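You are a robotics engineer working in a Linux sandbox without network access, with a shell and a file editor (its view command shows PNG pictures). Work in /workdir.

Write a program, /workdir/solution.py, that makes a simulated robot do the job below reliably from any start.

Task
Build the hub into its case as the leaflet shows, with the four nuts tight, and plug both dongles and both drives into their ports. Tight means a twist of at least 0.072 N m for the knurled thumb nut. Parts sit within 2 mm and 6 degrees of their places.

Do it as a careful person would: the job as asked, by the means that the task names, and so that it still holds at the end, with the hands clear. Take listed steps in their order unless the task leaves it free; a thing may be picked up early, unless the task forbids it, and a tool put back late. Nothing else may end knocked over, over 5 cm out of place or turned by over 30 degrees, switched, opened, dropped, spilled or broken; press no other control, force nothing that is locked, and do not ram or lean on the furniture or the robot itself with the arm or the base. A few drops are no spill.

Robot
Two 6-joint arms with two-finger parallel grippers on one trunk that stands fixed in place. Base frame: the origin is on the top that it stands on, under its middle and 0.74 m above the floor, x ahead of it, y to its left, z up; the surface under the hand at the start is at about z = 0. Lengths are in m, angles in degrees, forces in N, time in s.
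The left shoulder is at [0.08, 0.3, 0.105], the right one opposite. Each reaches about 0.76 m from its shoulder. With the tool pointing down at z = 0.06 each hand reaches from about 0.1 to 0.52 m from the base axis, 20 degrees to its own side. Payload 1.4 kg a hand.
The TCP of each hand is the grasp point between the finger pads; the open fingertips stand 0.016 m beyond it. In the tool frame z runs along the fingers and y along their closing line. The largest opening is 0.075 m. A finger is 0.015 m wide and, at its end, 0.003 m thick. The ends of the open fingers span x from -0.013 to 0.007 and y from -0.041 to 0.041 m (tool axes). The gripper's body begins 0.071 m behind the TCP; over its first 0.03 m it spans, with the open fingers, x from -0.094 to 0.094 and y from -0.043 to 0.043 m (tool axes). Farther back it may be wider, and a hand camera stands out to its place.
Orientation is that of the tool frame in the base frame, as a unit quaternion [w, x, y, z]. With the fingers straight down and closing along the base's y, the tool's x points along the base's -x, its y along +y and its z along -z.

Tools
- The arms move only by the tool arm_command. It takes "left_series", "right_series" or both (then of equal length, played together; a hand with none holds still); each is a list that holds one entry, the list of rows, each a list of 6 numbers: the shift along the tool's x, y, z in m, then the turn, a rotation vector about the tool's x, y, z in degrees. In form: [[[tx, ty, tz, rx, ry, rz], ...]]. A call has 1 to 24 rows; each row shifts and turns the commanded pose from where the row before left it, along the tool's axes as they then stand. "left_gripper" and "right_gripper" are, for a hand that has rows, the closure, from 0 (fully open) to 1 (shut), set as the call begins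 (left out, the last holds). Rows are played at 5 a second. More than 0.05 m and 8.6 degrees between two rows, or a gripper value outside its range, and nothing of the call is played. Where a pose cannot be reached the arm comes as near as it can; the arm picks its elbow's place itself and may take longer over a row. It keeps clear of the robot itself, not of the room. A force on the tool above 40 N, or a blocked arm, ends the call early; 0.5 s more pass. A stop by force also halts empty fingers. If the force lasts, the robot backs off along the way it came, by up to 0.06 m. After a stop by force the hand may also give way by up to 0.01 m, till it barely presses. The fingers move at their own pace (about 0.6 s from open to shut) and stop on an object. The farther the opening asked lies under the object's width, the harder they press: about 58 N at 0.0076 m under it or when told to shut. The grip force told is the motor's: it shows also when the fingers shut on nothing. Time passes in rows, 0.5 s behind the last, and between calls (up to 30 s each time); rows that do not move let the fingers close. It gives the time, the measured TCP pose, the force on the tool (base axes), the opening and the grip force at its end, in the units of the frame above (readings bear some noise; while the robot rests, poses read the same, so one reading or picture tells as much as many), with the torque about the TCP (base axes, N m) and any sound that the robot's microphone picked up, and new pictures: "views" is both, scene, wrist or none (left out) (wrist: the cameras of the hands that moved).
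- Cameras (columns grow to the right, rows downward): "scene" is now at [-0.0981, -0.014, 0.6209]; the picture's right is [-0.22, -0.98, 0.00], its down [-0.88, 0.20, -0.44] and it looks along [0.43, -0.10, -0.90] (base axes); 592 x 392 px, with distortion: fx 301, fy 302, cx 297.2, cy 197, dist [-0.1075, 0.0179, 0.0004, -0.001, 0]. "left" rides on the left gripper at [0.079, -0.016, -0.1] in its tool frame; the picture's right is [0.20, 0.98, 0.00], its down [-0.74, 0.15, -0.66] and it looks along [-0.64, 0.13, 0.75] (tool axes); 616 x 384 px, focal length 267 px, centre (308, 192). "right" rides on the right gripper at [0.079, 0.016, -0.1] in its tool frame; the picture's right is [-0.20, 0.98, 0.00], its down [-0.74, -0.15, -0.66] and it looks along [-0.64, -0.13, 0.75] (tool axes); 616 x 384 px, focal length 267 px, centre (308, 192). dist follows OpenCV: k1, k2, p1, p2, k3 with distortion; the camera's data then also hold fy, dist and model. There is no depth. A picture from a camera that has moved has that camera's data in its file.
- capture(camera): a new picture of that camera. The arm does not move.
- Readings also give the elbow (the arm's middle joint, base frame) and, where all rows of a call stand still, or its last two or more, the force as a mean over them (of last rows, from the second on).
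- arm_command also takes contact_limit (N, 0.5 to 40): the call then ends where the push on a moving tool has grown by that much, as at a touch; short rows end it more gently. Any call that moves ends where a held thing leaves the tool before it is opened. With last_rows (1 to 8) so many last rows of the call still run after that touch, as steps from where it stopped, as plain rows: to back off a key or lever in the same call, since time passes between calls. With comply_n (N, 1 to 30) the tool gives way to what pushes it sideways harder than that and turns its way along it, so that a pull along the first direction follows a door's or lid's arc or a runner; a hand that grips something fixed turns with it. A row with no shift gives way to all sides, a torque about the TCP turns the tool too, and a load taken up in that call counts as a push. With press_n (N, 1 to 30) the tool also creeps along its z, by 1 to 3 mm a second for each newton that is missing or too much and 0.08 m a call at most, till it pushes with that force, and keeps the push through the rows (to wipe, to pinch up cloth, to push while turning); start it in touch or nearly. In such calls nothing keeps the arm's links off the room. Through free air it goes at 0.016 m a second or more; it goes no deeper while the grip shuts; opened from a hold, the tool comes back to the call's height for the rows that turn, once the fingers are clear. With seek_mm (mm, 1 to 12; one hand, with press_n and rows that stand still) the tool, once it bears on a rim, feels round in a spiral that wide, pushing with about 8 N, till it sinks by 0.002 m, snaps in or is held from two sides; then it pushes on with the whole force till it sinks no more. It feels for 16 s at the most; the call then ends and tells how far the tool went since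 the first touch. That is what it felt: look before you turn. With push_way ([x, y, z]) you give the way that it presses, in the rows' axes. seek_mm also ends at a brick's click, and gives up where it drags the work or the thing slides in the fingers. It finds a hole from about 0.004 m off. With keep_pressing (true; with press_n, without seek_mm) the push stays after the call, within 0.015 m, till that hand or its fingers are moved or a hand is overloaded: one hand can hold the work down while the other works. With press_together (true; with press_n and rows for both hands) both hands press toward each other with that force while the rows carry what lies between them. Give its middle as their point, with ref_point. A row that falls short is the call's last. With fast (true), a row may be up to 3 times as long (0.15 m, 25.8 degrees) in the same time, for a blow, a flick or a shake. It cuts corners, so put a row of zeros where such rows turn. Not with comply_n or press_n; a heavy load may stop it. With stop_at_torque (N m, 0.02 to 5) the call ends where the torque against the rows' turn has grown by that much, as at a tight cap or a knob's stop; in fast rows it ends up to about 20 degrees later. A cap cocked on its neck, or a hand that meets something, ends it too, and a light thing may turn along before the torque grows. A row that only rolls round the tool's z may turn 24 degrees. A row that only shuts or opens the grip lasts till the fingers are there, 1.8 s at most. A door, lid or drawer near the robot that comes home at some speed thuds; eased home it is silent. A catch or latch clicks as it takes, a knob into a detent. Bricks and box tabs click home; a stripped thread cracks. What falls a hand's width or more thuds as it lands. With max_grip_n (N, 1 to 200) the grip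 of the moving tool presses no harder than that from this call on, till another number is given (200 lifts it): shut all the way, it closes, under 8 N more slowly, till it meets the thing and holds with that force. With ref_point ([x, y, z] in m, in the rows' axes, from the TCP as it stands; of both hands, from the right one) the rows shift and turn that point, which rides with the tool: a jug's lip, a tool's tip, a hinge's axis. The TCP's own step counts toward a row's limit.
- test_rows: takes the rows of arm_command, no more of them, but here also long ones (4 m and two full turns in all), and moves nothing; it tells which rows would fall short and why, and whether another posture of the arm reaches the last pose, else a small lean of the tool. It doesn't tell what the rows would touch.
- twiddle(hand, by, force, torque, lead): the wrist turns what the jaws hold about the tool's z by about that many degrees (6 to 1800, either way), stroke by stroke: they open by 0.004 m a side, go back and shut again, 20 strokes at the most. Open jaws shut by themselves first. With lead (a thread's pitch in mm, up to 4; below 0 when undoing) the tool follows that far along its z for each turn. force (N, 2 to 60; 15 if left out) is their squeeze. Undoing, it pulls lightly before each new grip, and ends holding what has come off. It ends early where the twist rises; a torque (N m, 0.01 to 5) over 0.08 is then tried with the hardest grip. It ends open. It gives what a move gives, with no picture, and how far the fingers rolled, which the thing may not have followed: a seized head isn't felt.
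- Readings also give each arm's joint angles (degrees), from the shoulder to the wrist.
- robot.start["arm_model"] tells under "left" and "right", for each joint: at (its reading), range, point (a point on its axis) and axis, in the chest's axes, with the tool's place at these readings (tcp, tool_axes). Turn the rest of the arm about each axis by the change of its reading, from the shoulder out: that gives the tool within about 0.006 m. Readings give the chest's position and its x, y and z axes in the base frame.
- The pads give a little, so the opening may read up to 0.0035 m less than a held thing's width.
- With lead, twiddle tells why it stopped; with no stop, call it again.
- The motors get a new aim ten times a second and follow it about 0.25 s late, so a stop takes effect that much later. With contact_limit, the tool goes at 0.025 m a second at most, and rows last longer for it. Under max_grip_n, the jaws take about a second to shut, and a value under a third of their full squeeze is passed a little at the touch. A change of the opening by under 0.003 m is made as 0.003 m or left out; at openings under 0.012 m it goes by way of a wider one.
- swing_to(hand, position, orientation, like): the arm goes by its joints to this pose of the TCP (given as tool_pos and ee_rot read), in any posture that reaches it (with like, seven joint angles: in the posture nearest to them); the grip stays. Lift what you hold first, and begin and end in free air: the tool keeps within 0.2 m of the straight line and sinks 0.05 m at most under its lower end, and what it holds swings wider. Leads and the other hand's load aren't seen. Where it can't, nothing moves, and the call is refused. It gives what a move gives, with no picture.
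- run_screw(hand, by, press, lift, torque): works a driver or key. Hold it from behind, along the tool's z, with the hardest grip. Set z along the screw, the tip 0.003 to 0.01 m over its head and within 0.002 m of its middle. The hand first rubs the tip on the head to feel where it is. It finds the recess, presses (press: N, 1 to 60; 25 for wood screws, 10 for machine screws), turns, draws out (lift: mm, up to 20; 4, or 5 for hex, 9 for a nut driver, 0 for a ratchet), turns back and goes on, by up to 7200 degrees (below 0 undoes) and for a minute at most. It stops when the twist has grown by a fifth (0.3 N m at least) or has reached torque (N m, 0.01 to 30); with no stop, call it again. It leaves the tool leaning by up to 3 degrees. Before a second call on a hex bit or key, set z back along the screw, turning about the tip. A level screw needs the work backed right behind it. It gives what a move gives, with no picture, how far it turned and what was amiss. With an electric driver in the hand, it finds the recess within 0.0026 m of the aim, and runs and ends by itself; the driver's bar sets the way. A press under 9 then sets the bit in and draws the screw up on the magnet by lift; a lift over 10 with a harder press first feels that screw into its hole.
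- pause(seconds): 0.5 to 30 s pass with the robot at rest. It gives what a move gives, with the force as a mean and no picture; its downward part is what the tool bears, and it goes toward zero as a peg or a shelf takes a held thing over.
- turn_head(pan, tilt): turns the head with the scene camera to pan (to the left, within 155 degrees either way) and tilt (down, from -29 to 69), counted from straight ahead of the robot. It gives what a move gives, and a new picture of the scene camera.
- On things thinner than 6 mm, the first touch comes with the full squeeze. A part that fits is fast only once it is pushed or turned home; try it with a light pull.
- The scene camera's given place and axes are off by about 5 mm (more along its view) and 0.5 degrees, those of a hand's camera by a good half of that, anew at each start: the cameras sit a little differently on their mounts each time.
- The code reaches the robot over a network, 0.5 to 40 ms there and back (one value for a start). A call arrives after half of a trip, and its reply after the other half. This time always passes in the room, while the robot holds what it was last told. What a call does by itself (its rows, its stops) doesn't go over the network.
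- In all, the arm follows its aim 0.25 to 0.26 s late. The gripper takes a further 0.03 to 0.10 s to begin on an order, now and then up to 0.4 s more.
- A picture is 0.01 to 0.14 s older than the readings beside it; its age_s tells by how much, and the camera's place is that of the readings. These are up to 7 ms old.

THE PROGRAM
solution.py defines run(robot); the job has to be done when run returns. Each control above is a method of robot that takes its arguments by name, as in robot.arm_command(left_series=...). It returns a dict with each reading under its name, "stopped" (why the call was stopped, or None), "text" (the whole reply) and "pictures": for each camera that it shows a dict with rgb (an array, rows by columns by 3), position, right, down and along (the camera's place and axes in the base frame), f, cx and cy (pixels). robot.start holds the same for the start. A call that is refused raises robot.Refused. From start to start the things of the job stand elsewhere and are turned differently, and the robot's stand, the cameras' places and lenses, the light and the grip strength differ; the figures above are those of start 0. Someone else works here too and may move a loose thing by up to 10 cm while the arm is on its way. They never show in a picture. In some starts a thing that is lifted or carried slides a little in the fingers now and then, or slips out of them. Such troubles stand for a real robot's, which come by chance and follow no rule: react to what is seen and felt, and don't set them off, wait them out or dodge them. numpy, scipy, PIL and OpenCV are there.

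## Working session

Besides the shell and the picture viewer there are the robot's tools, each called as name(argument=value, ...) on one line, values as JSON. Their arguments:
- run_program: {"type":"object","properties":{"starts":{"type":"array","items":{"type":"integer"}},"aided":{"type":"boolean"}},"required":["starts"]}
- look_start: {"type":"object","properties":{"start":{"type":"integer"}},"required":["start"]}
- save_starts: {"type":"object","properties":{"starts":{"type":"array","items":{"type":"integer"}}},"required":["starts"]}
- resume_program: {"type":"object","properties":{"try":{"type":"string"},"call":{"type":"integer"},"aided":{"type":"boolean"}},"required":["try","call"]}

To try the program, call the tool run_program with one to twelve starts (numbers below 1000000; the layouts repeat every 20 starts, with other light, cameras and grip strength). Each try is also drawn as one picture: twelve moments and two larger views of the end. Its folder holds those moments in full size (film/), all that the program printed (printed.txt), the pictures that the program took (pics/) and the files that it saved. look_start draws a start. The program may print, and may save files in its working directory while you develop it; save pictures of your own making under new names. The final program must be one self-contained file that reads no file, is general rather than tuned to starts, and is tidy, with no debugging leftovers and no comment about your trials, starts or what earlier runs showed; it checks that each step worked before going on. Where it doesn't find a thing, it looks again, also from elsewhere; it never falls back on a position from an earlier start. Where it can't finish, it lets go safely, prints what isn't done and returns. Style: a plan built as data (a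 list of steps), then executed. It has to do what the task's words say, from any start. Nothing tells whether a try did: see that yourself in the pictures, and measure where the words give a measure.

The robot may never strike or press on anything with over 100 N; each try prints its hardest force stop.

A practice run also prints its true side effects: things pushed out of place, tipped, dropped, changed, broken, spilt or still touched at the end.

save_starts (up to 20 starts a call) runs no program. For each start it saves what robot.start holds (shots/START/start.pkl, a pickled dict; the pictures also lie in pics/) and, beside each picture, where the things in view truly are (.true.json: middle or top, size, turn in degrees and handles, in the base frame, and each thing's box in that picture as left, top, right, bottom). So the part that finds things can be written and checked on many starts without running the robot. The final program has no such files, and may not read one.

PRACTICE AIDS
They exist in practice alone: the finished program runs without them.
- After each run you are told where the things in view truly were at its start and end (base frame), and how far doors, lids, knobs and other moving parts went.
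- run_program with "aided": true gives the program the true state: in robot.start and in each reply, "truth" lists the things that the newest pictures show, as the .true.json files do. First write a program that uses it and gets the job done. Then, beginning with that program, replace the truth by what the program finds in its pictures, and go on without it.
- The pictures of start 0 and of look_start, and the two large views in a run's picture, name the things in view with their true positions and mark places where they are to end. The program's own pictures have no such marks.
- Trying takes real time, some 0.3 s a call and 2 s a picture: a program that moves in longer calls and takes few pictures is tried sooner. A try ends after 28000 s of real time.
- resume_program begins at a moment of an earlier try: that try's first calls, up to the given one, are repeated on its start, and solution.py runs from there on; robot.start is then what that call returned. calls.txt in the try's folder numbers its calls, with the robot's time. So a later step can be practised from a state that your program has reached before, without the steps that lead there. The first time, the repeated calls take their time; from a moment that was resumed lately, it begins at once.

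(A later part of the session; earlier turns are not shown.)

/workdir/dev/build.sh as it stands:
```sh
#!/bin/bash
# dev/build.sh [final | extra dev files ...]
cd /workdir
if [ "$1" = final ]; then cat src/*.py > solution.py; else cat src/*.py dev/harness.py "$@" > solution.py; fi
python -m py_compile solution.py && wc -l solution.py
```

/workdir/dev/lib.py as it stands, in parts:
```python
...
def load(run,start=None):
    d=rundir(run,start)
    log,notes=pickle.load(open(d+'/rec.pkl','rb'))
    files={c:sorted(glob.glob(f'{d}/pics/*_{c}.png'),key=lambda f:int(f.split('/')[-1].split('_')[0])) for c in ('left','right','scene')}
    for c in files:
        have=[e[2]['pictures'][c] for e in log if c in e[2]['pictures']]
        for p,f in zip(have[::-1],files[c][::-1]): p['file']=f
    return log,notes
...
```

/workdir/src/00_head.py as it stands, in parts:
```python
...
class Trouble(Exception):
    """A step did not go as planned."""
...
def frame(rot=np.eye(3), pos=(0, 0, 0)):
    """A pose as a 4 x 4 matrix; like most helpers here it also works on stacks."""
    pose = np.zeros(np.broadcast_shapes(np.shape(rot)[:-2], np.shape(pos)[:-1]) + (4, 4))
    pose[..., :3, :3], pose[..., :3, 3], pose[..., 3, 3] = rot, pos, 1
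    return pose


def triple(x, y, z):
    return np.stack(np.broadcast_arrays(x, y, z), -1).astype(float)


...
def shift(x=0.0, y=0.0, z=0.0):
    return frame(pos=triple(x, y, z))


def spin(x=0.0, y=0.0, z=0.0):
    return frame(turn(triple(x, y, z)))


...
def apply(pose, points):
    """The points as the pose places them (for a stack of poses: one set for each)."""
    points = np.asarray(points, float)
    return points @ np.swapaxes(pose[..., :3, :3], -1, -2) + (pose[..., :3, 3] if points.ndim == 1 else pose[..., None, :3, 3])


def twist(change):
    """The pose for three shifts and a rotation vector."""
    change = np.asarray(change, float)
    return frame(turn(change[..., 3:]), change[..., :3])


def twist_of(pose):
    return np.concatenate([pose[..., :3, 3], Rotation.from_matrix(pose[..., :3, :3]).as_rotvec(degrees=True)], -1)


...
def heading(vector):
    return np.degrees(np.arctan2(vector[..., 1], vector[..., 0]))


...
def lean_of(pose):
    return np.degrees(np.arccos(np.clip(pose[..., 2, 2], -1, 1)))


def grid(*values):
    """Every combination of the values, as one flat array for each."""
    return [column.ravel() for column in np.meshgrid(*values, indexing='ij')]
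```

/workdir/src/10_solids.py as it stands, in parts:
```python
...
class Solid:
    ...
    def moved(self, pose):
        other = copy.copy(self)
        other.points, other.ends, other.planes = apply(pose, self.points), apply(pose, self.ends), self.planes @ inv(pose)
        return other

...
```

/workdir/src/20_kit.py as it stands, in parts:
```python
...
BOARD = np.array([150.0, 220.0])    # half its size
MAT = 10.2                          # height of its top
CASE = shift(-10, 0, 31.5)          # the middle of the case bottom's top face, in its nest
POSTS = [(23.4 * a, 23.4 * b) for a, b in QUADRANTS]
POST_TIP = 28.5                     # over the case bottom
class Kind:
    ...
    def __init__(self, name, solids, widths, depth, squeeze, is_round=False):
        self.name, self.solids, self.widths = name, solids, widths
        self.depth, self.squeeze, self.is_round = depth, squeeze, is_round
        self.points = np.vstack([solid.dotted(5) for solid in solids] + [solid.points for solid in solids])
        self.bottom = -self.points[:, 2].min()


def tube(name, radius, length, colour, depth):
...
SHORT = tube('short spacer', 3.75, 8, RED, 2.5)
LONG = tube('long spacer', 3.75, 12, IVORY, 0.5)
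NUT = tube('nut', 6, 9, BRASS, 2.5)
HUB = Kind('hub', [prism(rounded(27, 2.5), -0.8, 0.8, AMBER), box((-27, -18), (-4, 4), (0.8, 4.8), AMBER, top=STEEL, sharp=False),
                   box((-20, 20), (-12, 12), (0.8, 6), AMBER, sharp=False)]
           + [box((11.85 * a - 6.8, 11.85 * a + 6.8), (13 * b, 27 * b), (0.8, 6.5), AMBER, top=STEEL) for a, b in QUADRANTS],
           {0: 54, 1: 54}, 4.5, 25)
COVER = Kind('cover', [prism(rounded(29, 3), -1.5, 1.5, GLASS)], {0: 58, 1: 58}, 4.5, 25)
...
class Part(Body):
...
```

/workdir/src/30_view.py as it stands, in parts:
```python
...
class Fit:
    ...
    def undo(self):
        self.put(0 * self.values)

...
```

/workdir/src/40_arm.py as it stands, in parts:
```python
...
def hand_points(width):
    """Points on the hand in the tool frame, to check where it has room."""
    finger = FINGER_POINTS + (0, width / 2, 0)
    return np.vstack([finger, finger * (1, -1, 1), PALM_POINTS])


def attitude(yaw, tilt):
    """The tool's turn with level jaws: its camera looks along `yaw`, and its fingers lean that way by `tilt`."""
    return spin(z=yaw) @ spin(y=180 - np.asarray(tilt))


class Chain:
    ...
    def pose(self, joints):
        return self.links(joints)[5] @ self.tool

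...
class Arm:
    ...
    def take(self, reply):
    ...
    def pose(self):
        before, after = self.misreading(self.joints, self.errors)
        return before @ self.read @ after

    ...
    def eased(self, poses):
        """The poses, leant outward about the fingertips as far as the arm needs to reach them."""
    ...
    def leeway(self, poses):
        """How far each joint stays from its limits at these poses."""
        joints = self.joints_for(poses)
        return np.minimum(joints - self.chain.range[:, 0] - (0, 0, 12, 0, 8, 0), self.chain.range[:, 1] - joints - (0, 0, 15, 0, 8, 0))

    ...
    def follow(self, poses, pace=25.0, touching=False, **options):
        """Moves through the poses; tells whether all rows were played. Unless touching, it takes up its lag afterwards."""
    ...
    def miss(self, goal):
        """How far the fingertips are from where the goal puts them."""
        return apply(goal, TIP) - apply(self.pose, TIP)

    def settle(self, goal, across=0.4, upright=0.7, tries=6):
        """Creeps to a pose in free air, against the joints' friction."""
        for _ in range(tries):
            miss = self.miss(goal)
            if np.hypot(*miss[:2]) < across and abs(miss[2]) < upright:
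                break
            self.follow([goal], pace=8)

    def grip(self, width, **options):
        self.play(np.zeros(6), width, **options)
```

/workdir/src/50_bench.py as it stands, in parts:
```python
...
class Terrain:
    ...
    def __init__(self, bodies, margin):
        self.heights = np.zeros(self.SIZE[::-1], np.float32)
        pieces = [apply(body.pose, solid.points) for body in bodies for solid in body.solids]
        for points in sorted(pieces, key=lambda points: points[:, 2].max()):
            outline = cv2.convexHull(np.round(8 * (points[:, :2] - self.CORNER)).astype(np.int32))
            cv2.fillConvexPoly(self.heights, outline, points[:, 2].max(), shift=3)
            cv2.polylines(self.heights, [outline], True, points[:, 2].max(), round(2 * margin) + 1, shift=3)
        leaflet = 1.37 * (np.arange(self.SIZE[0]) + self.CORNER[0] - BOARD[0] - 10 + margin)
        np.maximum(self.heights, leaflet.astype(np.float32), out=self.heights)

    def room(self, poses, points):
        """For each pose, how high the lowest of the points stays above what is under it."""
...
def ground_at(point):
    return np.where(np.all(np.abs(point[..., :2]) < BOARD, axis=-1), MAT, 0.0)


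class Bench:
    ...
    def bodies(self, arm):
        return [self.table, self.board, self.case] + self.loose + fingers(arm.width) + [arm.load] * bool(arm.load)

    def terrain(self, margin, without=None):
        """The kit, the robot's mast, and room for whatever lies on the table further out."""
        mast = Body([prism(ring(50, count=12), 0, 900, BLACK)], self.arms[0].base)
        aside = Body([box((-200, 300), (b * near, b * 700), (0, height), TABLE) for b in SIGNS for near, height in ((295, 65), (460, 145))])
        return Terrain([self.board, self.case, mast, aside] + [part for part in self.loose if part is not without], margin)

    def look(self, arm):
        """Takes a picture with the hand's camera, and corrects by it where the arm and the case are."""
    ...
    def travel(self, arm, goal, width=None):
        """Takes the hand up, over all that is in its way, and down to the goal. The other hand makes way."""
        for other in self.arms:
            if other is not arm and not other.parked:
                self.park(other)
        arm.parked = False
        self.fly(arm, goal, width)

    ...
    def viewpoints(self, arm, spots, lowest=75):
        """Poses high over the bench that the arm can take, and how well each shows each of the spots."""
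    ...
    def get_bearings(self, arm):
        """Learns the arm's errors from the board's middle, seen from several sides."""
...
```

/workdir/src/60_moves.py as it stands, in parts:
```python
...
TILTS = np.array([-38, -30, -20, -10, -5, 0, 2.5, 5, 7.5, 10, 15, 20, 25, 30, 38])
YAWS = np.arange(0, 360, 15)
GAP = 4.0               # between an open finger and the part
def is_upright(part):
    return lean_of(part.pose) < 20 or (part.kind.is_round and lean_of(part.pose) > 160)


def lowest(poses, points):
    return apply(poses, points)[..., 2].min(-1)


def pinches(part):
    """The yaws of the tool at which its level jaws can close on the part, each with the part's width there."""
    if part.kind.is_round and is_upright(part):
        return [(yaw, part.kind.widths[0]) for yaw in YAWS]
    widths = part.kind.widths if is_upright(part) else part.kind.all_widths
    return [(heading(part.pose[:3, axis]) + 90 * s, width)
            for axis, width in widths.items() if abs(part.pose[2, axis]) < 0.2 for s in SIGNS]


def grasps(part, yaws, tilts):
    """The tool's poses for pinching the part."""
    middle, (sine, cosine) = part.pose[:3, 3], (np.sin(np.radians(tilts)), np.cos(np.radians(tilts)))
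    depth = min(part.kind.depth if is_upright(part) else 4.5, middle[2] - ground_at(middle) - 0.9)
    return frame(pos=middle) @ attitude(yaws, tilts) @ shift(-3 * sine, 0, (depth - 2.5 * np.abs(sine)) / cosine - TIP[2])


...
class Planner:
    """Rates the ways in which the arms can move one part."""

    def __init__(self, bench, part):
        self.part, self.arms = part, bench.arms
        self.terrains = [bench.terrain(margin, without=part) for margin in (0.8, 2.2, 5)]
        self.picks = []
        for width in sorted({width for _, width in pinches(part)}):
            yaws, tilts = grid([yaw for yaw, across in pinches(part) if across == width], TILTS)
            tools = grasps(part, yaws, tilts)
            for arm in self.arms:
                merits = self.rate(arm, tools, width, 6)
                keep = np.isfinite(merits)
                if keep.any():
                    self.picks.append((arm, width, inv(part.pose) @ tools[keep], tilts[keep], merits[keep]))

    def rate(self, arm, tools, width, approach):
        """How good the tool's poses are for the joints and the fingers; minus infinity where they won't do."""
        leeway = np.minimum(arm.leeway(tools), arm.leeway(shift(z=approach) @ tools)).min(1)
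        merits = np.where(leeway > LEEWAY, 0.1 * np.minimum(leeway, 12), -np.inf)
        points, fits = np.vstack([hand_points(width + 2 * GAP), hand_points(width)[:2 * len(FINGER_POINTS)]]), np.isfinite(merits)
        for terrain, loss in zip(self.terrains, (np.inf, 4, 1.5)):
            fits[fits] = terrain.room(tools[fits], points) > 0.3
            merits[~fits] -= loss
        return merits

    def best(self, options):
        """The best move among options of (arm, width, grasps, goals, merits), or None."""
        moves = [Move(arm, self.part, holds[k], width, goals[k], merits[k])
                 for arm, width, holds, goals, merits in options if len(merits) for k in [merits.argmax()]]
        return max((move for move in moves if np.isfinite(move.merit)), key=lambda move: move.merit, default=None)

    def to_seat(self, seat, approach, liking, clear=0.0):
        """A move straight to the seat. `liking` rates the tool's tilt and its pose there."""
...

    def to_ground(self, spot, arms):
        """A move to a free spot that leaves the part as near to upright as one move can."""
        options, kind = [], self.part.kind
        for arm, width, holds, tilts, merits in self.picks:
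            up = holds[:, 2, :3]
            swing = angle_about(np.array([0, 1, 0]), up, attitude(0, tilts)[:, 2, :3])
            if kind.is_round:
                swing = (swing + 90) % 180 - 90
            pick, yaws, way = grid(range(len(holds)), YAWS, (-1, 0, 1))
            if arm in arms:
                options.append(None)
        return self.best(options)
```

```bash
cd /workdir && python - <<'E'
s=open('src/60_moves.py').read()
i=s.index('    def to_ground(')
s=s[:i]+'''    def to_ground(self, spot):
        """Moves to a free spot, best first. A part that is not upright is turned as near to upright as one move can."""
        moves, kind = [], self.part.kind
        for arm, width, holds, tilts, merits in self.picks:
            period = 180 if kind.is_round else 360
            swing = (np.degrees(np.arctan2(-holds[:, 2, 0], -holds[:, 2, 2])) - tilts + period / 2) % period - period / 2
            wanted = [tilts + np.clip(swing, -90, 90) * (np.abs(holds[:, 2, 1]) < 0.3) * way for way in (1, -1)]
            wanted = np.where((np.abs(swing) > 80) & (np.abs(swing) < 100) & (not kind.is_round), wanted[0],
                              np.where((np.abs(swing) > 80) & (np.abs(wanted[1]) < np.abs(wanted[0])), wanted[1], wanted[0]))
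            after = np.clip(wanted, TILTS[0], TILTS[-1])
            topples = np.abs(wanted - after) > kind.steady
            after = np.where(topples, tilts, after)
            merits = merits + np.where(np.abs(after - tilts) > 15, 10 - 0.1 * np.abs(wanted - after), -0.03 * np.abs(tilts - 10))
            for yaw in YAWS:
                goals = frame(pos=spot) @ frame((attitude(yaw, after) @ inv(holds))[:, :3, :3])
                under = np.minimum(lowest(goals, kind.points), lowest(goals @ holds, FINGER_POINTS))
                goals = shift(z=spot[2] + 0.6 - under) @ goals
                moves.append(self.best([(arm, width, holds, goals, merits + self.rate(arm, goals @ holds, width, 6))]))
        return sorted(filter(None, moves), key=lambda move: -move.merit)


'''
s=s.replace("widths = part.kind.widths if is_upright(part) else part.kind.all_widths\n    return [(heading(part.pose[:3, axis]) + 90 * s, width)\n            for axis, width in widths.items() if","return [(heading(part.pose[:3, axis]) + 90 * s, width)\n            for axis, width in part.kind.widths.items() if")
open('src/60_moves.py','w').write(s)
s=open('src/20_kit.py').read()
s=s.replace("        self.bottom = -self.points[:, 2].min()\n","        self.bottom = -self.points[:, 2].min()\n        self.steady = 0.55 * np.degrees(np.arctan(min(widths.get(0, 99), widths.get(1, 99)) / 2 / self.bottom))\n")
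open('src/20_kit.py','w').write(s)
E
cat > src/70_skills.py <<'E'
# ---------------------------------------------------------------- handling parts


def along_axes(pose, spread):
    """Deviations along and about the axes in which the pose is given, for a Fit of the thing that has this pose."""
    return np.kron(np.eye(2), pose[:3, :3].T) @ np.diag(spread)[:, np.flatnonzero(spread)]


class Worker(Bench):
    """Takes parts and puts them in their places."""

    def locate(self, arm, view, part, spread=3.0):
        """Corrects where a loose part lies; tells whether it is there."""
        turning = 0 if part.kind.is_round and is_upright(part) else 3 * spread
        fit = Fit(view, self.bodies(arm), [part], {part: along_axes(part.pose, (spread, spread, 0, 0, 0, turning))}, search=(2, 1), spacing=1.5)
        if fit.share < 0.4:
            fit.undo()
        return fit.share >= 0.4

    def check_load(self, arm, view):
        """Corrects how the part sits in the jaws."""
        part = arm.load
        fit = Fit(view, self.bodies(arm), [part], {part: along_axes(part.pose, (0.6, 0.2, 0.25, 0, 1, 0))}, spacing=1.5)
        return fit

    def pick(self, move):
        arm, part = move.arm, move.part
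        rise = apply(part.pose, part.kind.points)[:, 2].max() - lowest(part.pose @ move.grasp, FINGER_POINTS) + 3
        self.travel(arm, shift(z=rise + 5) @ part.pose @ move.grasp, width=move.width + 2 * GAP)
        view = self.look(arm)
        if not self.locate(arm, view, part):
            raise Trouble(f'the {part.kind.name} is not where it was')
        goal = part.pose @ move.grasp
        arm.settle(shift(z=rise) @ goal, across=0.8, upright=1.5)
        arm.follow([goal], pace=4)
        arm.settle(goal, across=0.5, upright=0.6, tries=4)
        arm.grip(0, max_grip_n=part.kind.squeeze)
        if not move.width - 4 < arm.width < move.width + 1:
            raise Trouble(f'the jaws did not close on the {part.kind.name}')
        off = twist_of(inv(arm.pose) @ part.pose @ move.grasp)
        self.loose.remove(part)
        part.pose, part.held, arm.load = twist(off * (1, 0, 1, 0, 1, 0)) @ inv(move.grasp), True, part
        arm.follow([shift(z=6) @ arm.pose], pace=3)
        arm.follow(arm.eased(shift(z=[8]) @ arm.pose), pace=8)
        self.check_load(arm, self.look(arm))

    def let_go(self, arm, width):
        """Opens the jaws and rises clear of the part."""
        part, arm.load = arm.load, None
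        part.pose, part.held = arm.pose @ part.pose, False
        arm.grip(width + 2 * GAP - 1)
        return part

    def put_down(self, move):
        arm = move.arm
        self.travel(arm, arm.eased(shift(z=[10]) @ move.goal @ move.grasp)[0])
        self.check_load(arm, self.look(arm))
        goal = move.goal @ move.grasp
        under = min(lowest(goal @ arm.load.pose, arm.load.kind.points), lowest(goal, FINGER_POINTS))
        goal = shift(z=MAT + 0.5 - under) @ goal
        arm.follow([shift(z=3) @ goal], pace=4)
        arm.settle(goal, across=2, upright=0.6, tries=4)
        part = self.let_go(arm, move.width)
        part.pose = at_rest(part)
        self.loose.append(part)
        arm.follow(arm.eased(shift(z=[6, 18]) @ arm.pose), pace=6)

    def free_spots(self, part):
        reach = np.linalg.norm(part.kind.points, axis=1).max() + 15
        spots = triple(*grid(np.arange(-130, 131, 20), np.arange(-200, 201, 20), MAT))
        spots = spots[np.all(np.abs(spots[:, :2]) < BOARD - reach, axis=1)]
        spots = spots[self.terrain(reach, without=part).room(frame(pos=spots), np.zeros((1, 3))) > -1]
        return spots[np.argsort(np.max([np.linalg.norm(spots - arm.foot, axis=1) for arm in self.arms], 0))]

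    def stopover(self, part, to_seat):
        """A move to a free spot, from which the part can go on to its seat or at least lies better."""
        planner = Planner(self, part)
        for spot in self.free_spots(part)[:40:3]:
            for move in planner.to_ground(spot)[:6]:
                rested = Part(part.kind, move.goal)
                rested.pose = at_rest(rested)
                if not is_upright(rested) or to_seat(Planner(self, rested, instead_of=part)):
                    return move
        raise Trouble(f'no hand can take the {part.kind.name}')

    def fetch(self, kind, to_seat):
        """Takes a part of this kind in a grasp that suits its seat."""
        for _ in range(5):
            parts = self.find(kind)
            moves = list(filter(None, (to_seat(Planner(self, part)) for part in parts)))
            if moves:
                move = max(moves, key=lambda move: move.merit)
                self.pick(move)
                return move
            move = self.stopover(parts[0], to_seat)
            self.pick(move)
            self.put_down(move)
        raise Trouble(f'the {kind.name} does not come to lie so that it can be taken')

    def aim(self, move, rise):
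        """The tool's pose that holds the part that high over its seat."""
        return shift(z=rise) @ self.case.pose @ inv(CASE) @ move.goal @ inv(move.part.pose)

    def over_posts(self, move, rise):
        arm = move.arm
        self.travel(arm, arm.eased(self.aim(move, [rise + 8]))[0])
        arm.settle(self.aim(move, rise + 4), across=1, upright=1)
        self.check_load(arm, self.look(arm))
        arm.settle(self.aim(move, rise + 1.5), across=0.4, upright=0.8)

    def stack(self, kind, seat):
        """Slips a spacer or a plate over the posts and down to its seat."""
        rise = POST_TIP - seat[2, 3] + kind.bottom
        move = self.fetch(kind, lambda planner: planner.to_seat(CASE @ seat, rise + 4, lambda tilts, tools: -0.08 * np.abs(tilts - 12), clear=1.2))
        arm = move.arm
        self.over_posts(move, rise)
        arm.follow([self.aim(move, max(rise - 5, 0))], pace=1.5, touching=True)
        if arm.miss(self.aim(move, max(rise - 5, 0)))[2] < -2.8:
            raise Trouble(f'the {kind.name} did not go onto the posts')
        arm.follow([self.aim(move, 1.0)], pace=3, touching=True)
        part = self.let_go(arm, move.width)
        arm.follow([*arm.eased(shift(z=[rise, rise + 8]) @ arm.pose)], pace=6)
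        part.pose = self.case.pose @ seat
        self.case.solids = self.case.solids + [solid.moved(seat) for solid in kind.solids]
        self.look(arm)

    def screw(self, kind, seat):
        rise = POST_TIP - seat[2, 3] + kind.bottom
        move = self.fetch(kind, lambda planner: planner.to_seat(CASE @ seat, rise + 2, lambda tilts, tools: -1.0 * np.abs(tilts)))
        arm = move.arm
        self.over_posts(move, rise)
        arm.follow([self.aim(move, rise - 3.5)], pace=1.5, touching=True)
        for _ in range(3):
            reply = arm.take(self.robot.twiddle(hand=arm.side, by=1800, force=15, torque=0.12, lead=0.5))
            print(reply['text'][:600])
            if reply['stopped']:
                break
        arm.command, arm.load = arm.read, None
        arm.follow(arm.eased(shift(z=[6, 16]) @ arm.pose), pace=6)
        self.case.solids = self.case.solids + [solid.moved(seat) for solid in kind.solids]
        self.look(arm)


E
cat > src/90_run.py <<'E'
# ---------------------------------------------------------------- the job

# Each step: the skill, the part, and its seat in the frame of the case bottom's top face.
PLAN = ([('stack', SHORT, shift(x, y, 4)) for x, y in POSTS]
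        + [('stack', HUB, shift(z=8.8))]
        + [('stack', LONG, shift(x, y, 15.6)) for x, y in POSTS]
        + [('stack', COVER, shift(z=23.1))]
        + [('screw', NUT, shift(x, y, 29.1)) for x, y in POSTS])


def run(robot):
    worker = Worker(robot)
    for arm in worker.arms:
        worker.get_bearings(arm)
    for skill, kind, seat in PLAN:
        getattr(worker, skill)(kind, seat)
E
python - <<'E'
s=open('/workdir/src/60_moves.py').read()
s=s.replace('''def pinches(part):''','''def at_rest(part):
    """The pose into which the part settles on the ground: its axis that is nearest to upright becomes so."""
    rot = part.pose[:3, :3]
    if part.kind.is_round:
        standing = abs(rot[2, 2]) > np.cos(np.radians(part.kind.steady / 0.55))
        rested = np.eye(4) if standing else spin(z=heading(rot[:, 2]) + 90) @ spin(x=90)
    else:
        axis = max(rot.T, key=lambda axis: abs(axis[2]))
        rested = frame(Rotation.align_vectors([UP * np.sign(axis[2])], [axis])[0].as_matrix() @ rot)
    return shift(*part.pose[:2, 3], ground_at(part.pose[:3, 3]) - lowest(rested, part.kind.points)) @ rested


def pinches(part):''')
s=s.replace("def __init__(self, bench, part):","def __init__(self, bench, part, instead_of=None):").replace("without=part) for margin","without=instead_of or part) for margin")
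open('/workdir/src/60_moves.py','w').write(s)
E
cat > dev/harness.py <<'E'


# ================================================================ development harness
import pickle as _pk, io as _io, base64 as _b64, zlib as _zl, time as _time, traceback as _tb
np.set_printoptions(precision=2, suppress=True, linewidth=200)
_G = globals()
_NAMES = ['Solid', 'Body', 'Part', 'Kind', 'Arm', 'Chain', 'Bench', 'Worker', 'View', 'Move', 'SHORT', 'LONG', 'NUT', 'HUB', 'COVER', 'DONGLE', 'RED_DRIVE', 'BLUE_DRIVE']
def _table():
    t = {n: _G[n] for n in _NAMES}
    for n in _NAMES[10:]: t[n + '.s'] = _G[n].solids
    for s in SIGNS: t['F%d' % s] = FINGERS[s]
    return t
def dumps(obj):
    ids = {id(v): k for k, v in _table().items()}
    class P(_pk.Pickler):
        def persistent_id(s, o):
            if type(o).__name__ in ('Rec', 'Fake'): return 'robot'
            return ids.get(id(o))
    f = _io.BytesIO(); P(f).dump(obj); return _zl.compress(f.getvalue())
def loads(data, robot=None):
    t = dict(_table(), robot=robot)
    class U(_pk.Unpickler):
        def persistent_load(s, k): return t[k]
    return U(_io.BytesIO(_zl.decompress(data))).load()
class Rec:
    def __init__(s, robot):
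        s._r = robot; s.start = robot.start; s.Refused = robot.Refused
        s.log = [('start', {}, s._slim(robot.start))]; s.notes = []; s.lines = []; s.base = 0
    def _slim(s, r):
        d = dict(r); d['pictures'] = {k: {a: b for a, b in p.items() if a != 'rgb'} for k, p in r.get('pictures', {}).items()}
        return d
    def __getattr__(s, name):
        f = getattr(s._r, name)
        def g(**k):
            r = f(**k); s.log.append((name, k, s._slim(r)))
            odd = [f'{key}: {r[key]}' for key in r if not key.startswith(('left_', 'right_', 'chest', 'head', 'left joints', 'right joints')) and key not in ('text', 'pictures', 'truth', 'clock', 'stopped')]
            if odd or r.get('stopped'): say('   !', name, r.get('stopped'), odd)
            return r
        return g
    def save(s):
        _pk.dump((s.log, s.notes), open('rec.pkl', 'wb')); open('log.txt', 'w').write('\n'.join(s.lines) + '\n')
REC = None
def say(*a):
    if REC is not None: REC.lines.append(f'[{REC.base + len(REC.log) - 1}] ' + ' '.join(str(round(float(x), 2)) if isinstance(x, (float, np.floating)) else str(x) for x in a))
def wrap(cls, name, before=None, after=None):
    if not hasattr(cls, name): return
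    f = getattr(cls, name)
    def g(self, *a, **k):
        if REC is None: return f(self, *a, **k)
        if before: before(self, *a, **k)
        try: r = f(self, *a, **k)
        except Trouble as e:
            if not getattr(e, 'told', 0): say('  TROUBLE in', name, ':', e); e.told = 1
            raise
        if after: after(self, r, *a, **k)
        return r
    setattr(cls, name, g)
LAST = {}
def _fit_done(self, r, view, bodies, wanted, free, *a, **k):
    LAST['fit'] = self
wrap(Fit, '__init__', after=_fit_done)
def _moved(fit):
    return ' '.join(str(twist_of(inv(p) @ t.pose)) for t, p in fit.poses.items())
def snap(self, arm, view, tag):
    last = max(i for i, e in enumerate(REC.log) if arm.side in e[2]['pictures'])
    REC.notes.append(dict(tag=tag, call=last, side=arm.side, pose=view.pose, mount=view.mount, state=dumps(self)))
def _looked(self, view, arm, *a, **k):
    f = LAST['fit']; say('    look', arm.side, 'note', len(REC.notes), 'placed' if view.placed else 'NOT PLACED', 'share', f.share, 'n', len(f.good), _moved(f)); snap(self, arm, view, 'look')
wrap(Bench, 'look', after=_looked)
def _located(self, r, arm, view, part, *a, **k):
    f = LAST['fit']; say('    locate', part.kind.name, 'note', len(REC.notes), r, 'share', f.share, 'n', len(f.good), part.pose[:3, 3], _moved(f)); snap(self, arm, view, 'locate')
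wrap(Worker, 'locate', after=_located)
def _loaded(self, r, arm, view, *a, **k):
    f = LAST['fit']; say('    load', 'note', len(REC.notes), 'share', f.share, 'n', len(f.good), arm.load and arm.load.pose[:3, 3], _moved(f)); snap(self, arm, view, 'load')
wrap(Worker, 'check_load', after=_loaded)
def _yt(T): return np.array([heading(-T[:3, 0]), np.degrees(np.arctan2(-T[2, 0], -T[2, 2]))])
wrap(Worker, 'pick', before=lambda s, m: say('  pick', m.part.kind.name, m.arm.side, m.part.pose[:3, 3], 'lean', lean_of(m.part.pose), 'yaw,tilt', _yt(m.part.pose @ m.grasp), '->', m.goal[:3, 3], _yt(m.goal @ m.grasp), 'merit', m.merit))
wrap(Arm, 'settle', after=lambda s, r, goal, *a, **k: say('    settled', s.miss(goal)))
wrap(Arm, 'grip', after=lambda s, r, w, *a, **k: say('    grip', w, s.width, REC.log[-1][2][s.side + '_finger_force']))
wrap(Arm, 'follow', after=lambda s, r, poses, *a, **k: k.get('touching') and say('    touch', r, s.miss(poses[-1]), 'F', s.force))
wrap(Arm, 'find_mount', after=lambda s, r: say('  mount', s.side, s.mount[:3, 3], LAST['fit'].share))
wrap(Bench, 'get_bearings', after=lambda s, r, arm: say('  errors', arm.errors[:24]))
for _n in ('fly', 'put_down', 'stack', 'screw', 'plug_in', 'fetch', 'stopover', 'find'): wrap(Worker, _n)
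RESUME = None
def checkpoint(worker, index):
    say('CHECKPOINT', index); open(f'state_{index}_{REC.base + len(REC.log) - 1}.bin', 'wb').write(dumps(worker))
def dev_run(robot):
    if RESUME:
        first, REC.base, data = RESUME; worker = loads(_b64.b64decode(data), robot)
    else:
        first = 0; worker = Worker(robot)
        for arm in worker.arms: worker.get_bearings(arm)
    for index, (skill, kind, seat) in list(enumerate(PLAN))[first:STOP]:
        checkpoint(worker, index); say('STEP', index, skill, kind.name, seat[:3, 3])
        getattr(worker, skill)(kind, seat)
    checkpoint(worker, index + 1)
STOP = None
def run(robot):
    global REC
    REC = Rec(robot); t = _time.process_time()
    try: dev_run(REC)
    except Exception: say(_tb.format_exc()[-900:])
    say('cpu', _time.process_time() - t); REC.save(); print('\n'.join(REC.lines[-3:])[-700:])
E
cat > dev/x_truthfind.py <<'E'
def _find(self, kind):
    if not any(p.kind is kind for p in self.loose):
        for arm in self.arms:
            s = 1 if arm.side == 'left' else -1
            spots = triple(*grid(np.arange(-220, 160, 20), s * np.arange(-20, 290, 20), 10)); poses, worth = self.viewpoints(arm, spots); unseen = np.ones(len(spots))
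            for _ in range(5):
                b = (worth @ unseen).argmax(); unseen *= 1 - 0.95 * worth[b]; self.travel(arm, poses[b], width=0); self.look(arm)
        seen = {}; B = None
        for e in REC.log[::-1]:
            for t in e[2].get('truth') or []:
                if 'board' in t['name']: B = 1000 * np.array(t['centre']) * (1, 1, 0)
        for e in REC.log[-60:]:
            for t in e[2].get('truth') or []:
                k = {'knurled thumb nut': NUT, 'long spacer': LONG}.get(t['name'])
                if k: seen[tuple(np.round(1000 * np.array(t['centre'][:2]) / 4))] = (k, t)
        for k, t in seen.values():
            c = 1000 * np.array(t['centre']) - B
            if any(np.linalg.norm(p.pose[:3, 3] - c) < 5 for p in self.loose): continue
            say('truth', t, c)
            p = Part(k, frame(pos=c) @ spin(z=t['yaw']) @ spin(x=t['tilt'])); p.pose = at_rest(p); self.loose.append(p)
    return sorted([p for p in self.loose if p.kind is kind], key=lambda p: not is_upright(p))
Worker.find = _find
E
echo "STOP = 5" > /tmp/x.py; dev/build.sh dev/x_truthfind.py /tmp/x.py
cat > dev/fake.py <<'E'
exec(open('/workdir/dev/lib.py').read()); exec(open('/workdir/dev/harness.py').read())
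class Fake: pass
def bench(s):
    r=Fake(); r.start=pickle.load(open(f'/workdir/shots/{s}/start.pkl','rb')); return Worker(r)
E
cat > /tmp/a.py <<'E'
exec(open('/workdir/dev/fake.py').read())
for s in (0,7,13,1):
    w=bench(s)
    w.loose+= [Part(NUT,shift(100,200,14.7)),Part(LONG,shift(-157,148,3.75)@spin(x=90))]
    for skill,kind,seat in PLAN[::1]:
        t=time.time()
        part=[p for p in w.loose if p.kind is kind][0]
        rise = POST_TIP - seat[2, 3] + kind.bottom
        ts=lambda planner: planner.to_seat(CASE @ seat, rise + 4, lambda tilts, tools: -(1 if kind is NUT else 0.08) * np.abs(tilts - (0 if kind is NUT else 12)), clear=1.2)
        m=ts(Planner(w,part)); tag=''
        if m is None: m=w.stopover(part,ts); tag='stopover'
        print(s,kind.name,tag,m.arm.side,_yt(part.pose@m.grasp),m.goal[:3,3],_yt(m.goal@m.grasp),round(m.merit,2),round(time.time()-t,2))
        w.case.solids = w.case.solids + [solid.moved(seat) for solid in kind.solids]
E
OMP_NUM_THREADS=1 python /tmp/a.py
```

```text
1286 solution.pyTraceback (most recent call last):
  File "/tmp/a.py", line 11, in <module>
    if m is None: m=w.stopover(part,ts); tag='stopover'
                    ~~~~~~~~~~^^^^^^^^^
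  File "<string>", line 49, in g
  File "/workdir/src/70_skills.py", line 84, in stopover
    raise Trouble(f'no hand can take the {part.kind.name}')
Trouble: no hand can take the short spacer
```

```bash
cd /workdir && wc -l src/* && cat > /tmp/b.py <<'E'
exec(open('/workdir/dev/fake.py').read())
w=bench(0); part=w.loose[3]
T=grasps(part,np.array([0.,-45]),np.array([0.,10])); print(T[0]); a=w.arms[0]
print(a.leeway(T), w.terrain(0.8,part).room(T,hand_points(15)))
p=Planner(w,part); print([(x[0].side,len(x[2])) for x in p.picks])
seat=CASE@PLAN[0][2]; t=seat@inv(part.pose)@T; print(a.leeway(t), a.leeway(shift(z=30)@t), w.terrain(0.8,part).room(t,hand_points(15)), w.terrain(0.8,part).room(t,hand_points(7.5)))
E
OMP_NUM_THREADS=1 python /tmp/b.py
```

```text
   90 src/00_head.py
   71 src/10_solids.py
   91 src/20_kit.py
  237 src/30_view.py
  249 src/40_arm.py
  149 src/50_bench.py
  114 src/60_moves.py
  143 src/70_skills.py
   16 src/90_run.py
 1160 total
[[  -1.     0.     0.  -115. ]
 [   0.     1.     0.   141. ]
 [  -0.     0.    -1.    31.7]
 [   0.     0.     0.     1. ]]
[[142.25  81.35  27.11  33.83  79.59  87.44]
 [134.88  72.12  21.03  40.67  78.29 111.13]] [6.16 5.67]
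[('left', 229), ('right', 70)]
[[127.4   90.4   72.05  23.28  79.43  72.59]
 [122.6   97.04  63.56  35.12  79.71 112.76]] [[127.45  91.41  68.55  16.87  79.43  72.63]
 [122.65  98.22  68.87  28.63  79.71 112.81]] [1.36 0.87] [-26.66 -26.43]
```

```bash
cd /workdir && sed -i 's/round(2 \* margin) + 1, shift=3/round(2 * margin), shift=3/' src/50_bench.py && sed -i 's/for margin in (0.8, 2.2, 5)/for margin in (0.5, 2, 5)/; s/hand_points(width)\[:2/hand_points(width + 1)[:2/' src/60_moves.py && OMP_NUM_THREADS=1 python /tmp/a.py
```

```text
0 short spacer  left [-0. 10.] [-33.4 -23.4  35.5] [-0. 10.] 0.74 0.76
0 short spacer  left [-0. 10.] [-33.4  23.4  35.5] [-0. 10.] 0.74 0.73
0 short spacer  left [-0. 10.] [ 13.4 -23.4  35.5] [-0. 10.] 0.74 0.75
0 short spacer  left [-0. 10.] [13.4 23.4 35.5] [-0. 10.] 0.74 0.65
0 hub  left [-90.  15.] [-10.    0.   40.3] [-90.  15.] 2.16 0.03
0 long spacer stopover right [-180.   -5.] [-110.    -40.     14.55] [-0. -5.] -3.81 0.13
0 long spacer stopover right [-180.   -5.] [-110.    -40.     14.55] [-0. -5.] -3.81 0.13
0 long spacer stopover right [-180.   -5.] [-110.    -40.     14.55] [-0. -5.] -3.81 0.14
0 long spacer stopover right [-180.   -5.] [-110.    -40.     14.55] [-0. -5.] -3.81 0.14
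0 cover  left [-90.  10.] [-10.    0.   54.6] [-90.  10.] 2.24 0.03
0 nut  left [-0.  0.] [-33.4 -23.4  60.6] [-0.  0.] 0.9 0.39
0 nut  left [-0.  0.] [-33.4  23.4  60.6] [-0.  0.] 0.9 0.4
0 nut  left [-0.  0.] [ 13.4 -23.4  60.6] [15.  0.] 0.9 0.36
0 nut  left [-0.  0.] [13.4 23.4 60.6] [-0.  0.] 0.9 0.37
7 short spacer  right [-0. 10.] [-33.4 -23.4  35.5] [-0. 10.] 0.74 0.55
7 short spacer  right [-0. 10.] [-33.4  23.4  35.5] [-0. 10.] 0.74 0.54
7 short spacer  right [-0. 10.] [ 13.4 -23.4  35.5] [-0. 10.] 0.74 0.49
7 short spacer  right [-0. 10.] [13.4 23.4 35.5] [-0. 10.] 0.74 0.45
7 hub  left [-90.  15.] [-10.    0.   40.3] [-90.  15.] 2.16 0.03
7 long spacer stopover right [-180.   -5.] [-110.     20.     14.55] [-0. -5.] -3.55 0.09
7 long spacer stopover right [-180.   -5.] [-110.     20.     14.55] [-0. -5.] -3.55 0.09
7 long spacer stopover right [-180.   -5.] [-110.     20.     14.55] [-0. -5.] -3.55 0.09
7 long spacer stopover right [-180.   -5.] [-110.     20.     14.55] [-0. -5.] -3.55 0.09
7 cover  right [90. 10.] [-10.    0.   54.6] [90. 10.] 2.24 0.03
7 nut  left [15.  0.] [-33.4 -23.4  60.6] [60.  0.] 0.74 0.31
7 nut  left [15.  0.] [-33.4  23.4  60.6] [45.  0.] 0.9 0.35
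7 nut  left [-105.    0.] [ 13.4 -23.4  60.6] [-165.    0.] 0.02 0.16
7 nut  left [60.  0.] [13.4 23.4 60.6] [-150.    0.] 0.74 0.29
13 short spacer  right [-0. 10.] [-33.4 -23.4  35.5] [-0. 10.] 0.74 0.46
13 short spacer  right [-0. 10.] [-33.4  23.4  35.5] [-0. 10.] 0.74 0.43
13 short spacer  right [-0. 10.] [ 13.4 -23.4  35.5] [-0. 10.] 0.74 0.43
13 short spacer  right [-0. 10.] [13.4 23.4 35.5] [-0. 10.] 0.74 0.43
13 hub  right [90. 15.] [-10.    0.   40.3] [90. 15.] 2.16 0.03
13 long spacer stopover right [-180.   -5.] [-90.    80.    14.55] [-0. -5.] -3.55 0.13
13 long spacer stopover right [-180.   -5.] [-90.    80.    14.55] [-0. -5.] -3.55 0.13
13 long spacer stopover right [-180.   -5.] [-90.    80.    14.55] [-0. -5.] -3.55 0.13
13 long spacer stopover right [-180.   -5.] [-90.    80.    14.55] [-0. -5.] -3.55 0.13
13 cover  right [90. 10.] [-10.    0.   54.6] [90. 10.] 2.24 0.03
13 nut  left [ 75. -10.] [-33.4 -23.4  60.6] [ 60. -10.] -9.75 0.12
13 nut  left [45.  0.] [-33.4  23.4  60.6] [60.  0.] 0.27 0.21
13 nut  right [165. -20.] [ 13.4 -23.4  60.6] [-90. -20.] -19.75 0.1
13 nut  left [-120.   -5.] [13.4 23.4 60.6] [-165.   -5.] -5.07 0.13
1 short spacer  left [-0. 10.] [-33.4 -23.4  35.5] [-0. 10.] 0.74 0.59
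1 short spacer  left [-0. 10.] [-33.4  23.4  35.5] [-0. 10.] 0.74 0.51
1 short spacer  left [-0. 10.] [ 13.4 -23.4  35.5] [-0. 10.] 0.74 0.47
1 short spacer  left [-0. 10.] [13.4 23.4 35.5] [-0. 10.] 0.74 0.45
1 hub  left [-90.  15.] [-10.    0.   40.3] [-90.  15.] 2.16 0.03Traceback (most recent call last):
  File "/tmp/a.py", line 11, in <module>
    if m is None: m=w.stopover(part,ts); tag='stopover'
                    ~~~~~~~~~~^^^^^^^^^
  File "<string>", line 49, in g
  File "/workdir/src/70_skills.py", line 84, in stopover
    raise Trouble(f'no hand can take the {part.kind.name}')
Trouble: no hand can take the long spacer
```

run_program(starts=[0,7], aided=true)

```text
start 0: the program ran to its end; ended at 72 s after 37 calls; force stops 0; side effects: none; picture: runs/008_start0/film.png
truly, at the start (base frame, m): soldered hub middle [0.321, 0.18, 0.028], turned -90.0 degrees; case cover middle [0.321, -0.09, 0.026], turned -90.0 degrees; knurled thumb nut middle [0.428, 0.233, 0.015], turned 5.0 degrees; knurled thumb nut middle [0.441, 0.162, 0.015], turned -59.0 degrees; short dongle middle [0.399, 0.155, 0.023], turned -90.0 degrees; long drive middle [0.387, -0.11, 0.023], turned -90.0 degrees; short dongle middle [0.399, -0.065, 0.023], turned -90.0 degrees; long drive middle [0.387, 0.2, 0.023], turned -90.0 degrees; yellow towel middle [0.311, 0.431, 0.022], its own corners [[0.363, 0.542, 0.007], [0.267, 0.53, 0.001], [0.25, 0.473, 0.009], [0.389, 0.339, 0.001]], 20% lying open; teal t-shirt middle [0.268, -0.529, 0.046], its own corners (two of the hem, then the upper outer ends) [[0.169, -0.486, 0.002], [0.201, -0.505, 0.001], [0.171, -0.569, 0.03], [0.171, -0.554, 0.004]], the middle of its top edge [0.326, -0.55, 0.078],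 12% lying open; case bottom middle [0.311, 0.045, 0.043], turned -90.0 degrees; case kit board middle [0.321, 0.045, 0.015], turned -90.0 degrees; hub case leaflet middle [0.593, 0.047, 0.133], turned -91.0 degrees
truly, at the end (base frame, m): soldered hub middle [0.321, 0.18, 0.028], turned -90.0 degrees; case cover middle [0.321, -0.09, 0.026], turned -90.0 degrees; short spacer middle [0.206, 0.15, 0.019], turned -90.0 degrees; short spacer middle [0.206, 0.186, 0.019], turned -90.0 degrees; long spacer middle [0.163, 0.055, 0.006], turned 69.0 degrees; short spacer middle [0.206, -0.06, 0.019], turned -90.0 degrees; long spacer middle [0.26, -0.014, 0.016], turned -179.0 degrees; knurled thumb nut middle [0.37, 0.03, 0.015], turned 173.0 degrees; knurled thumb nut middle [0.428, 0.233, 0.015], turned 5.0 degrees; knurled thumb nut middle [0.335, 0.091, 0.015], turned 38.0 degrees; knurled thumb nut middle [0.441, 0.162, 0.015], turned -59.0 degrees; short dongle middle [0.399, 0.155, 0.023], turned -90.0 degrees; long drive middle [0.387, -0.11, 0.023], turned -90.0 degrees; short dongle middle [0.399, -0.065, 0.023], turned -90.0 degrees; long drive middle [0.387, 0.2, 0.023], turned -90.0 degrees; case bottom middle [0.311, 0.045, 0.043], turned -90.0 degrees
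  try: r = f(self, *a, **k)
             ~^^^^^^^^^^^^^^^
  File "solution.py", line 1115, in stack
    move = self.fetch(kind, lambda planner: planner.to_seat(CASE @ seat, rise + 4, lambda tilts, tools: -0.08 * np.abs(tilts - 12), clear=1.2))
  File "solution.py", line 1211, in g
    try: r = f(self, *a, **k)
             ~^^^^^^^^^^^^^^^
  File "solution.py", line 1096, in fetch
    move = self.stopover(parts[0], to_seat)
  File "solution.py", line 1211, in g
    try: r = f(self, *a, **k)
             ~^^^^^^^^^^^^^^^
  File "solution.py", line 1085, in stopover
    raise Trouble(f'no hand can take the {part.kind.name}')
<run_path>.Trouble: no hand can take the short spacer

[37] cpu 48.58

start 7: the program ran to its end; ended at 60 s after 34 calls; force stops 0; side effects: none; picture: runs/008_start7/film.png
truly, at the start (base frame, m): soldered hub middle [0.371, 0.13, 0.028], turned -90.0 degrees; case cover middle [0.371, -0.14, 0.026], turned -90.0 degrees; knurled thumb nut middle [0.451, 0.207, 0.015], turned -100.0 degrees; short dongle middle [0.449, 0.105, 0.023], turned -90.0 degrees; long drive middle [0.437, -0.16, 0.023], turned -90.0 degrees; short dongle middle [0.449, -0.115, 0.023], turned -90.0 degrees; long drive middle [0.437, 0.15, 0.023], turned -90.0 degrees; yellow towel middle [0.361, 0.381, 0.022], its own corners [[0.413, 0.492, 0.007], [0.317, 0.48, 0.001], [0.3, 0.423, 0.009], [0.439, 0.289, 0.001]], 20% lying open; teal t-shirt middle [0.318, -0.579, 0.046], its own corners (two of the hem, then the upper outer ends) [[0.219, -0.536, 0.002], [0.251, -0.555, 0.001], [0.221, -0.619, 0.03], [0.221, -0.604, 0.004]], the middle of its top edge [0.376, -0.6, 0.078], 12% lying open; case bottom middle [0.361, -0.005, 0.043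], turned -90.0 degrees; case kit board middle [0.371, -0.005, 0.015], turned -90.0 degrees; hub case leaflet middle [0.643, -0.021, 0.133], turned -89.0 degrees
truly, at the end (base frame, m): soldered hub middle [0.371, 0.13, 0.028], turned -90.0 degrees; case cover middle [0.371, -0.14, 0.026], turned -90.0 degrees; short spacer middle [0.256, 0.1, 0.019], turned -90.0 degrees; long spacer middle [0.272, -0.073, 0.016], turned 53.0 degrees; short spacer middle [0.256, 0.136, 0.019], turned -90.0 degrees; long spacer middle [0.289, -0.029, 0.016], turned -64.0 degrees; short spacer middle [0.256, -0.11, 0.019], turned -90.0 degrees; short spacer middle [0.256, -0.146, 0.019], turned -90.0 degrees; knurled thumb nut middle [0.379, 0.038, 0.015], turned 64.0 degrees; knurled thumb nut middle [0.436, 0.042, 0.015], turned -130.0 degrees; knurled thumb nut middle [0.406, 0.003, 0.015], turned -61.0 degrees; knurled thumb nut middle [0.451, 0.207, 0.015], turned -100.0 degrees; short dongle middle [0.449, 0.105, 0.023], turned -90.0 degrees; long drive middle [0.437, -0.16, 0.023], turned -90.0 degrees; short dongle middle [0.449, -0.115, 0.023], turned -90.0 degrees; long drive middle [0.437, 0.15, 0.023], turned -90.0 degrees
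  try: r = f(self, *a, **k)
             ~^^^^^^^^^^^^^^^
  File "solution.py", line 1115, in stack
    move = self.fetch(kind, lambda planner: planner.to_seat(CASE @ seat, rise + 4, lambda tilts, tools: -0.08 * np.abs(tilts - 12), clear=1.2))
  File "solution.py", line 1211, in g
    try: r = f(self, *a, **k)
             ~^^^^^^^^^^^^^^^
  File "solution.py", line 1096, in fetch
    move = self.stopover(parts[0], to_seat)
  File "solution.py", line 1211, in g
    try: r = f(self, *a, **k)
             ~^^^^^^^^^^^^^^^
  File "solution.py", line 1085, in stopover
    raise Trouble(f'no hand can take the {part.kind.name}')
<run_path>.Trouble: no hand can take the short spacer

[34] cpu 40.88
```

```bash
cd /workdir && head -30 runs/008_start0/log.txt | cut -c1-220; ls runs/008_start0; cat runs/008_start0/calls.txt | head -8 | cut -c1-200
```

```text
[1]     grip 75.0 74.9 0.0
[2]    ! capture None ['taken: ']
[3]     grip 12 11.7 0.0
[4]    ! capture None ['taken: ']
[5]     grip 40 39.8 0.1
[6]    ! capture None ['taken: ']
[6]   mount left [ 71.7  -14.21 -95.79] 0.97
[9]    ! capture None ['taken: ']
[9]     look left note 0 placed share 0.91 n 601 [ 2.33  2.19 -0.66  2.66  2.87 -1.82] [ 0.12 -0.12  0.    0.    0.    0.01]
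[12]    ! capture None ['taken: ']
[12]     look left note 1 placed share 0.92 n 623 [-0.66 -1.4  -0.71  0.31  0.68  0.26] [ 0.03 -0.06  0.    0.    0.    0.05]
[16]    ! capture None ['taken: ']
[16]     look left note 2 placed share 0.84 n 528 [-0.42 -0.19  0.09  0.05  0.07  0.  ] [-0.06  0.13  0.    0.    0.   -0.02]
[18]    ! capture None ['taken: ']
[18]     look left note 3 placed share 0.88 n 700 [-0.14  0.23 -0.27  0.17 -0.06  0.07] [0.15 0.01 0.   0.   0.   0.05]
[18]   errors [10.89  2.07 -5.12 -0.08 -0.89 -0.02 -0.   -0.29  0.06  2.93 -0.24  2.9   0.    0.06  0.    0.47  0.5   0.    0.44  0.29  0.06 -0.08  0.21 -0.03]
[19]     grip 75.0 74.9 0.2
[20]    ! capture None ['taken: ']
[21]     grip 12 12.1 0.2
[22]    ! capture None ['taken: ']
[23]     grip 40 40.2 0.1
[24]    ! capture None ['taken: ']
[24]   mount right [ 79.25  13.36 -96.96] 0.98
[29]    ! capture None ['taken: ']
[29]     look right note 4 placed share 0.91 n 717 [-6.73 12.94  4.08  0.68 -0.38 -2.04] [ 0.05  0.    0.    0.    0.   -0.14]
[32]    ! capture None ['taken: ']
[32]     look right note 5 placed share 0.89 n 633 [-1.64 -0.48 -1.78 -0.09  0.48  0.09] [0.14 0.06 0.   0.   0.   0.09]
[34]    ! capture None ['taken: ']
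[34]     look right note 6 placed share 0.92 n 777 [-0.9   1.81  0.89  0.09  0.11  0.19] [ 0.03 -0.03  0.    0.    0.    0.06]
[37]    ! capture None ['taken: ']
calls.txt
film
film.png
log.txt
pics
printed.txt
rec.pkl
solution.py
state_0_37.bin
1 0.8 s arm_command
2 0.8 s capture
3 2.0 s arm_command
4 2.0 s capture
5 2.9 s arm_command
6 3.0 s capture
7 6.0 s arm_command
8 9.9 s arm_command
```

```bash
cd /workdir && sed -i "s/'clock', 'stopped')/'clock', 'stopped', 'taken')/" dev/harness.py && cat > /tmp/b.py <<'E'
exec(open('/workdir/dev/fake.py').read())
w=loads(open('runs/008_start0/state_0_37.bin','rb').read()); part=w.loose[3]
T=grasps(part,np.array([0.,-45]),np.array([0.,10])); a=w.arms[0]
print(a.leeway(T), w.terrain(0.5,part).room(T,hand_points(15)))
p=Planner(w,part); print([(x[0].side,len(x[2])) for x in p.picks])
seat=CASE@PLAN[0][2]; t=seat@inv(part.pose)@T; print(a.leeway(t), a.leeway(shift(z=30)@t), w.terrain(0.5,part).room(t,hand_points(15)), w.terrain(0.5,part).room(t,hand_points(8.5)))
E
OMP_NUM_THREADS=1 python /tmp/b.py; grep -n "0.5, 2, 5" runs/008_start0/solution.py
```

```text
[[140.12  79.39  26.29  35.66  79.89  88.15]
 [132.2   70.28  20.68  42.17  78.9  110.93]] [6.16 5.67]
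[('left', 234), ('right', 69)]
[[125.95  91.46  70.81  26.39  79.76  73.98]
 [121.02  97.92  62.77  37.98  79.25 114.05]] [[125.99  92.41  69.68  19.93  79.76  74.03]
 [121.07  99.02  68.2   31.44  79.26 114.1 ]] [1.36 0.87] [1.36 0.87]
```

```bash
cd /workdir && dev/build.sh dev/x_truthfind.py /tmp/x.py
```

```text
1286 solution.py
```

run_program(starts=[0], aided=true)

```text
start 0: the program ran to its end; ended at 108 s after 64 calls; force stops 0; side effects: hc low3 is still touched; picture: runs/009_start0/film.png
truly, at the start (base frame, m): soldered hub middle [0.321, 0.18, 0.028], turned -90.0 degrees; case cover middle [0.321, -0.09, 0.026], turned -90.0 degrees; knurled thumb nut middle [0.428, 0.233, 0.015], turned 5.0 degrees; knurled thumb nut middle [0.441, 0.162, 0.015], turned -59.0 degrees; short dongle middle [0.399, 0.155, 0.023], turned -90.0 degrees; long drive middle [0.387, -0.11, 0.023], turned -90.0 degrees; short dongle middle [0.399, -0.065, 0.023], turned -90.0 degrees; long drive middle [0.387, 0.2, 0.023], turned -90.0 degrees; yellow towel middle [0.311, 0.431, 0.022], its own corners [[0.363, 0.542, 0.007], [0.267, 0.53, 0.001], [0.25, 0.473, 0.009], [0.389, 0.339, 0.001]], 20% lying open; teal t-shirt middle [0.268, -0.529, 0.046], its own corners (two of the hem, then the upper outer ends) [[0.169, -0.486, 0.002], [0.201, -0.505, 0.001], [0.171, -0.569, 0.03], [0.171, -0.554, 0.004]], the middle of its top edge [0.326, -0.55, 0.078], 12% lying open; case bottom middle [0.311, 0.045, 0.043], turned -90.0 degrees; case kit board middle [0.321, 0.045, 0.015], turned -90.0 degrees; hub case leaflet middle [0.593, 0.047, 0.133], turned -91.0 degrees
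truly, at the end (base frame, m): soldered hub middle [0.321, 0.18, 0.028], turned -90.0 degrees; case cover middle [0.321, -0.09, 0.026], turned -90.0 degrees; long spacer middle [0.26, -0.014, 0.016], turned -179.0 degrees; short spacer middle [0.287, 0.021, 0.063], turned -90.0 degrees; knurled thumb nut middle [0.37, 0.03, 0.015], turned 173.0 degrees; knurled thumb nut middle [0.428, 0.233, 0.015], turned 5.0 degrees; knurled thumb nut middle [0.335, 0.091, 0.015], turned 38.0 degrees; knurled thumb nut middle [0.441, 0.162, 0.015], turned -59.0 degrees; short dongle middle [0.399, 0.155, 0.023], turned -90.0 degrees; long drive middle [0.387, -0.11, 0.023], turned -90.0 degrees; short dongle middle [0.399, -0.065, 0.023], turned -90.0 degrees; long drive middle [0.387, 0.2, 0.023], turned -90.0 degrees; case bottom middle [0.311, 0.045, 0.043], turned -90.0 degrees; case kit board middle [0.321, 0.045, 0.015], turned -90.0 degrees; teal t-shirt middle [0.268, -0.529, 0.046], its own corners (two of the hem, then the upper outer ends) [[0.169, -0.486, 0.002], [0.201, -0.505, 0.001], [0.171, -0.569, 0.03], [0.171, -0.554, 0.004]], the middle of its top edge [0.326, -0.55, 0.078], 12% lying open; hub case leaflet middle [0.593, 0.047, 0.133], turned -91.0 degrees
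[64]   TROUBLE in stack : the short spacer did not go onto the posts
[64] Traceback (most recent call last):
  File "solution.py", line 1261, in run
    try: dev_run(REC)
         ~~~~~~~^^^^^
  File "solution.py", line 1255, in dev_run
    getattr(worker, skill)(kind, seat)
    ~~~~~~~~~~~~~~~~~~~~~~^^^^^^^^^^^^
  File "solution.py", line 1211, in g
    try: r = f(self, *a, **k)
             ~^^^^^^^^^^^^^^^
  File "solution.py", line 1120, in stack
    raise Trouble(f'the {kind.name} did not go onto the posts')
<run_path>.Trouble: the short spacer did not go onto the posts

[64] cpu 5.33
```

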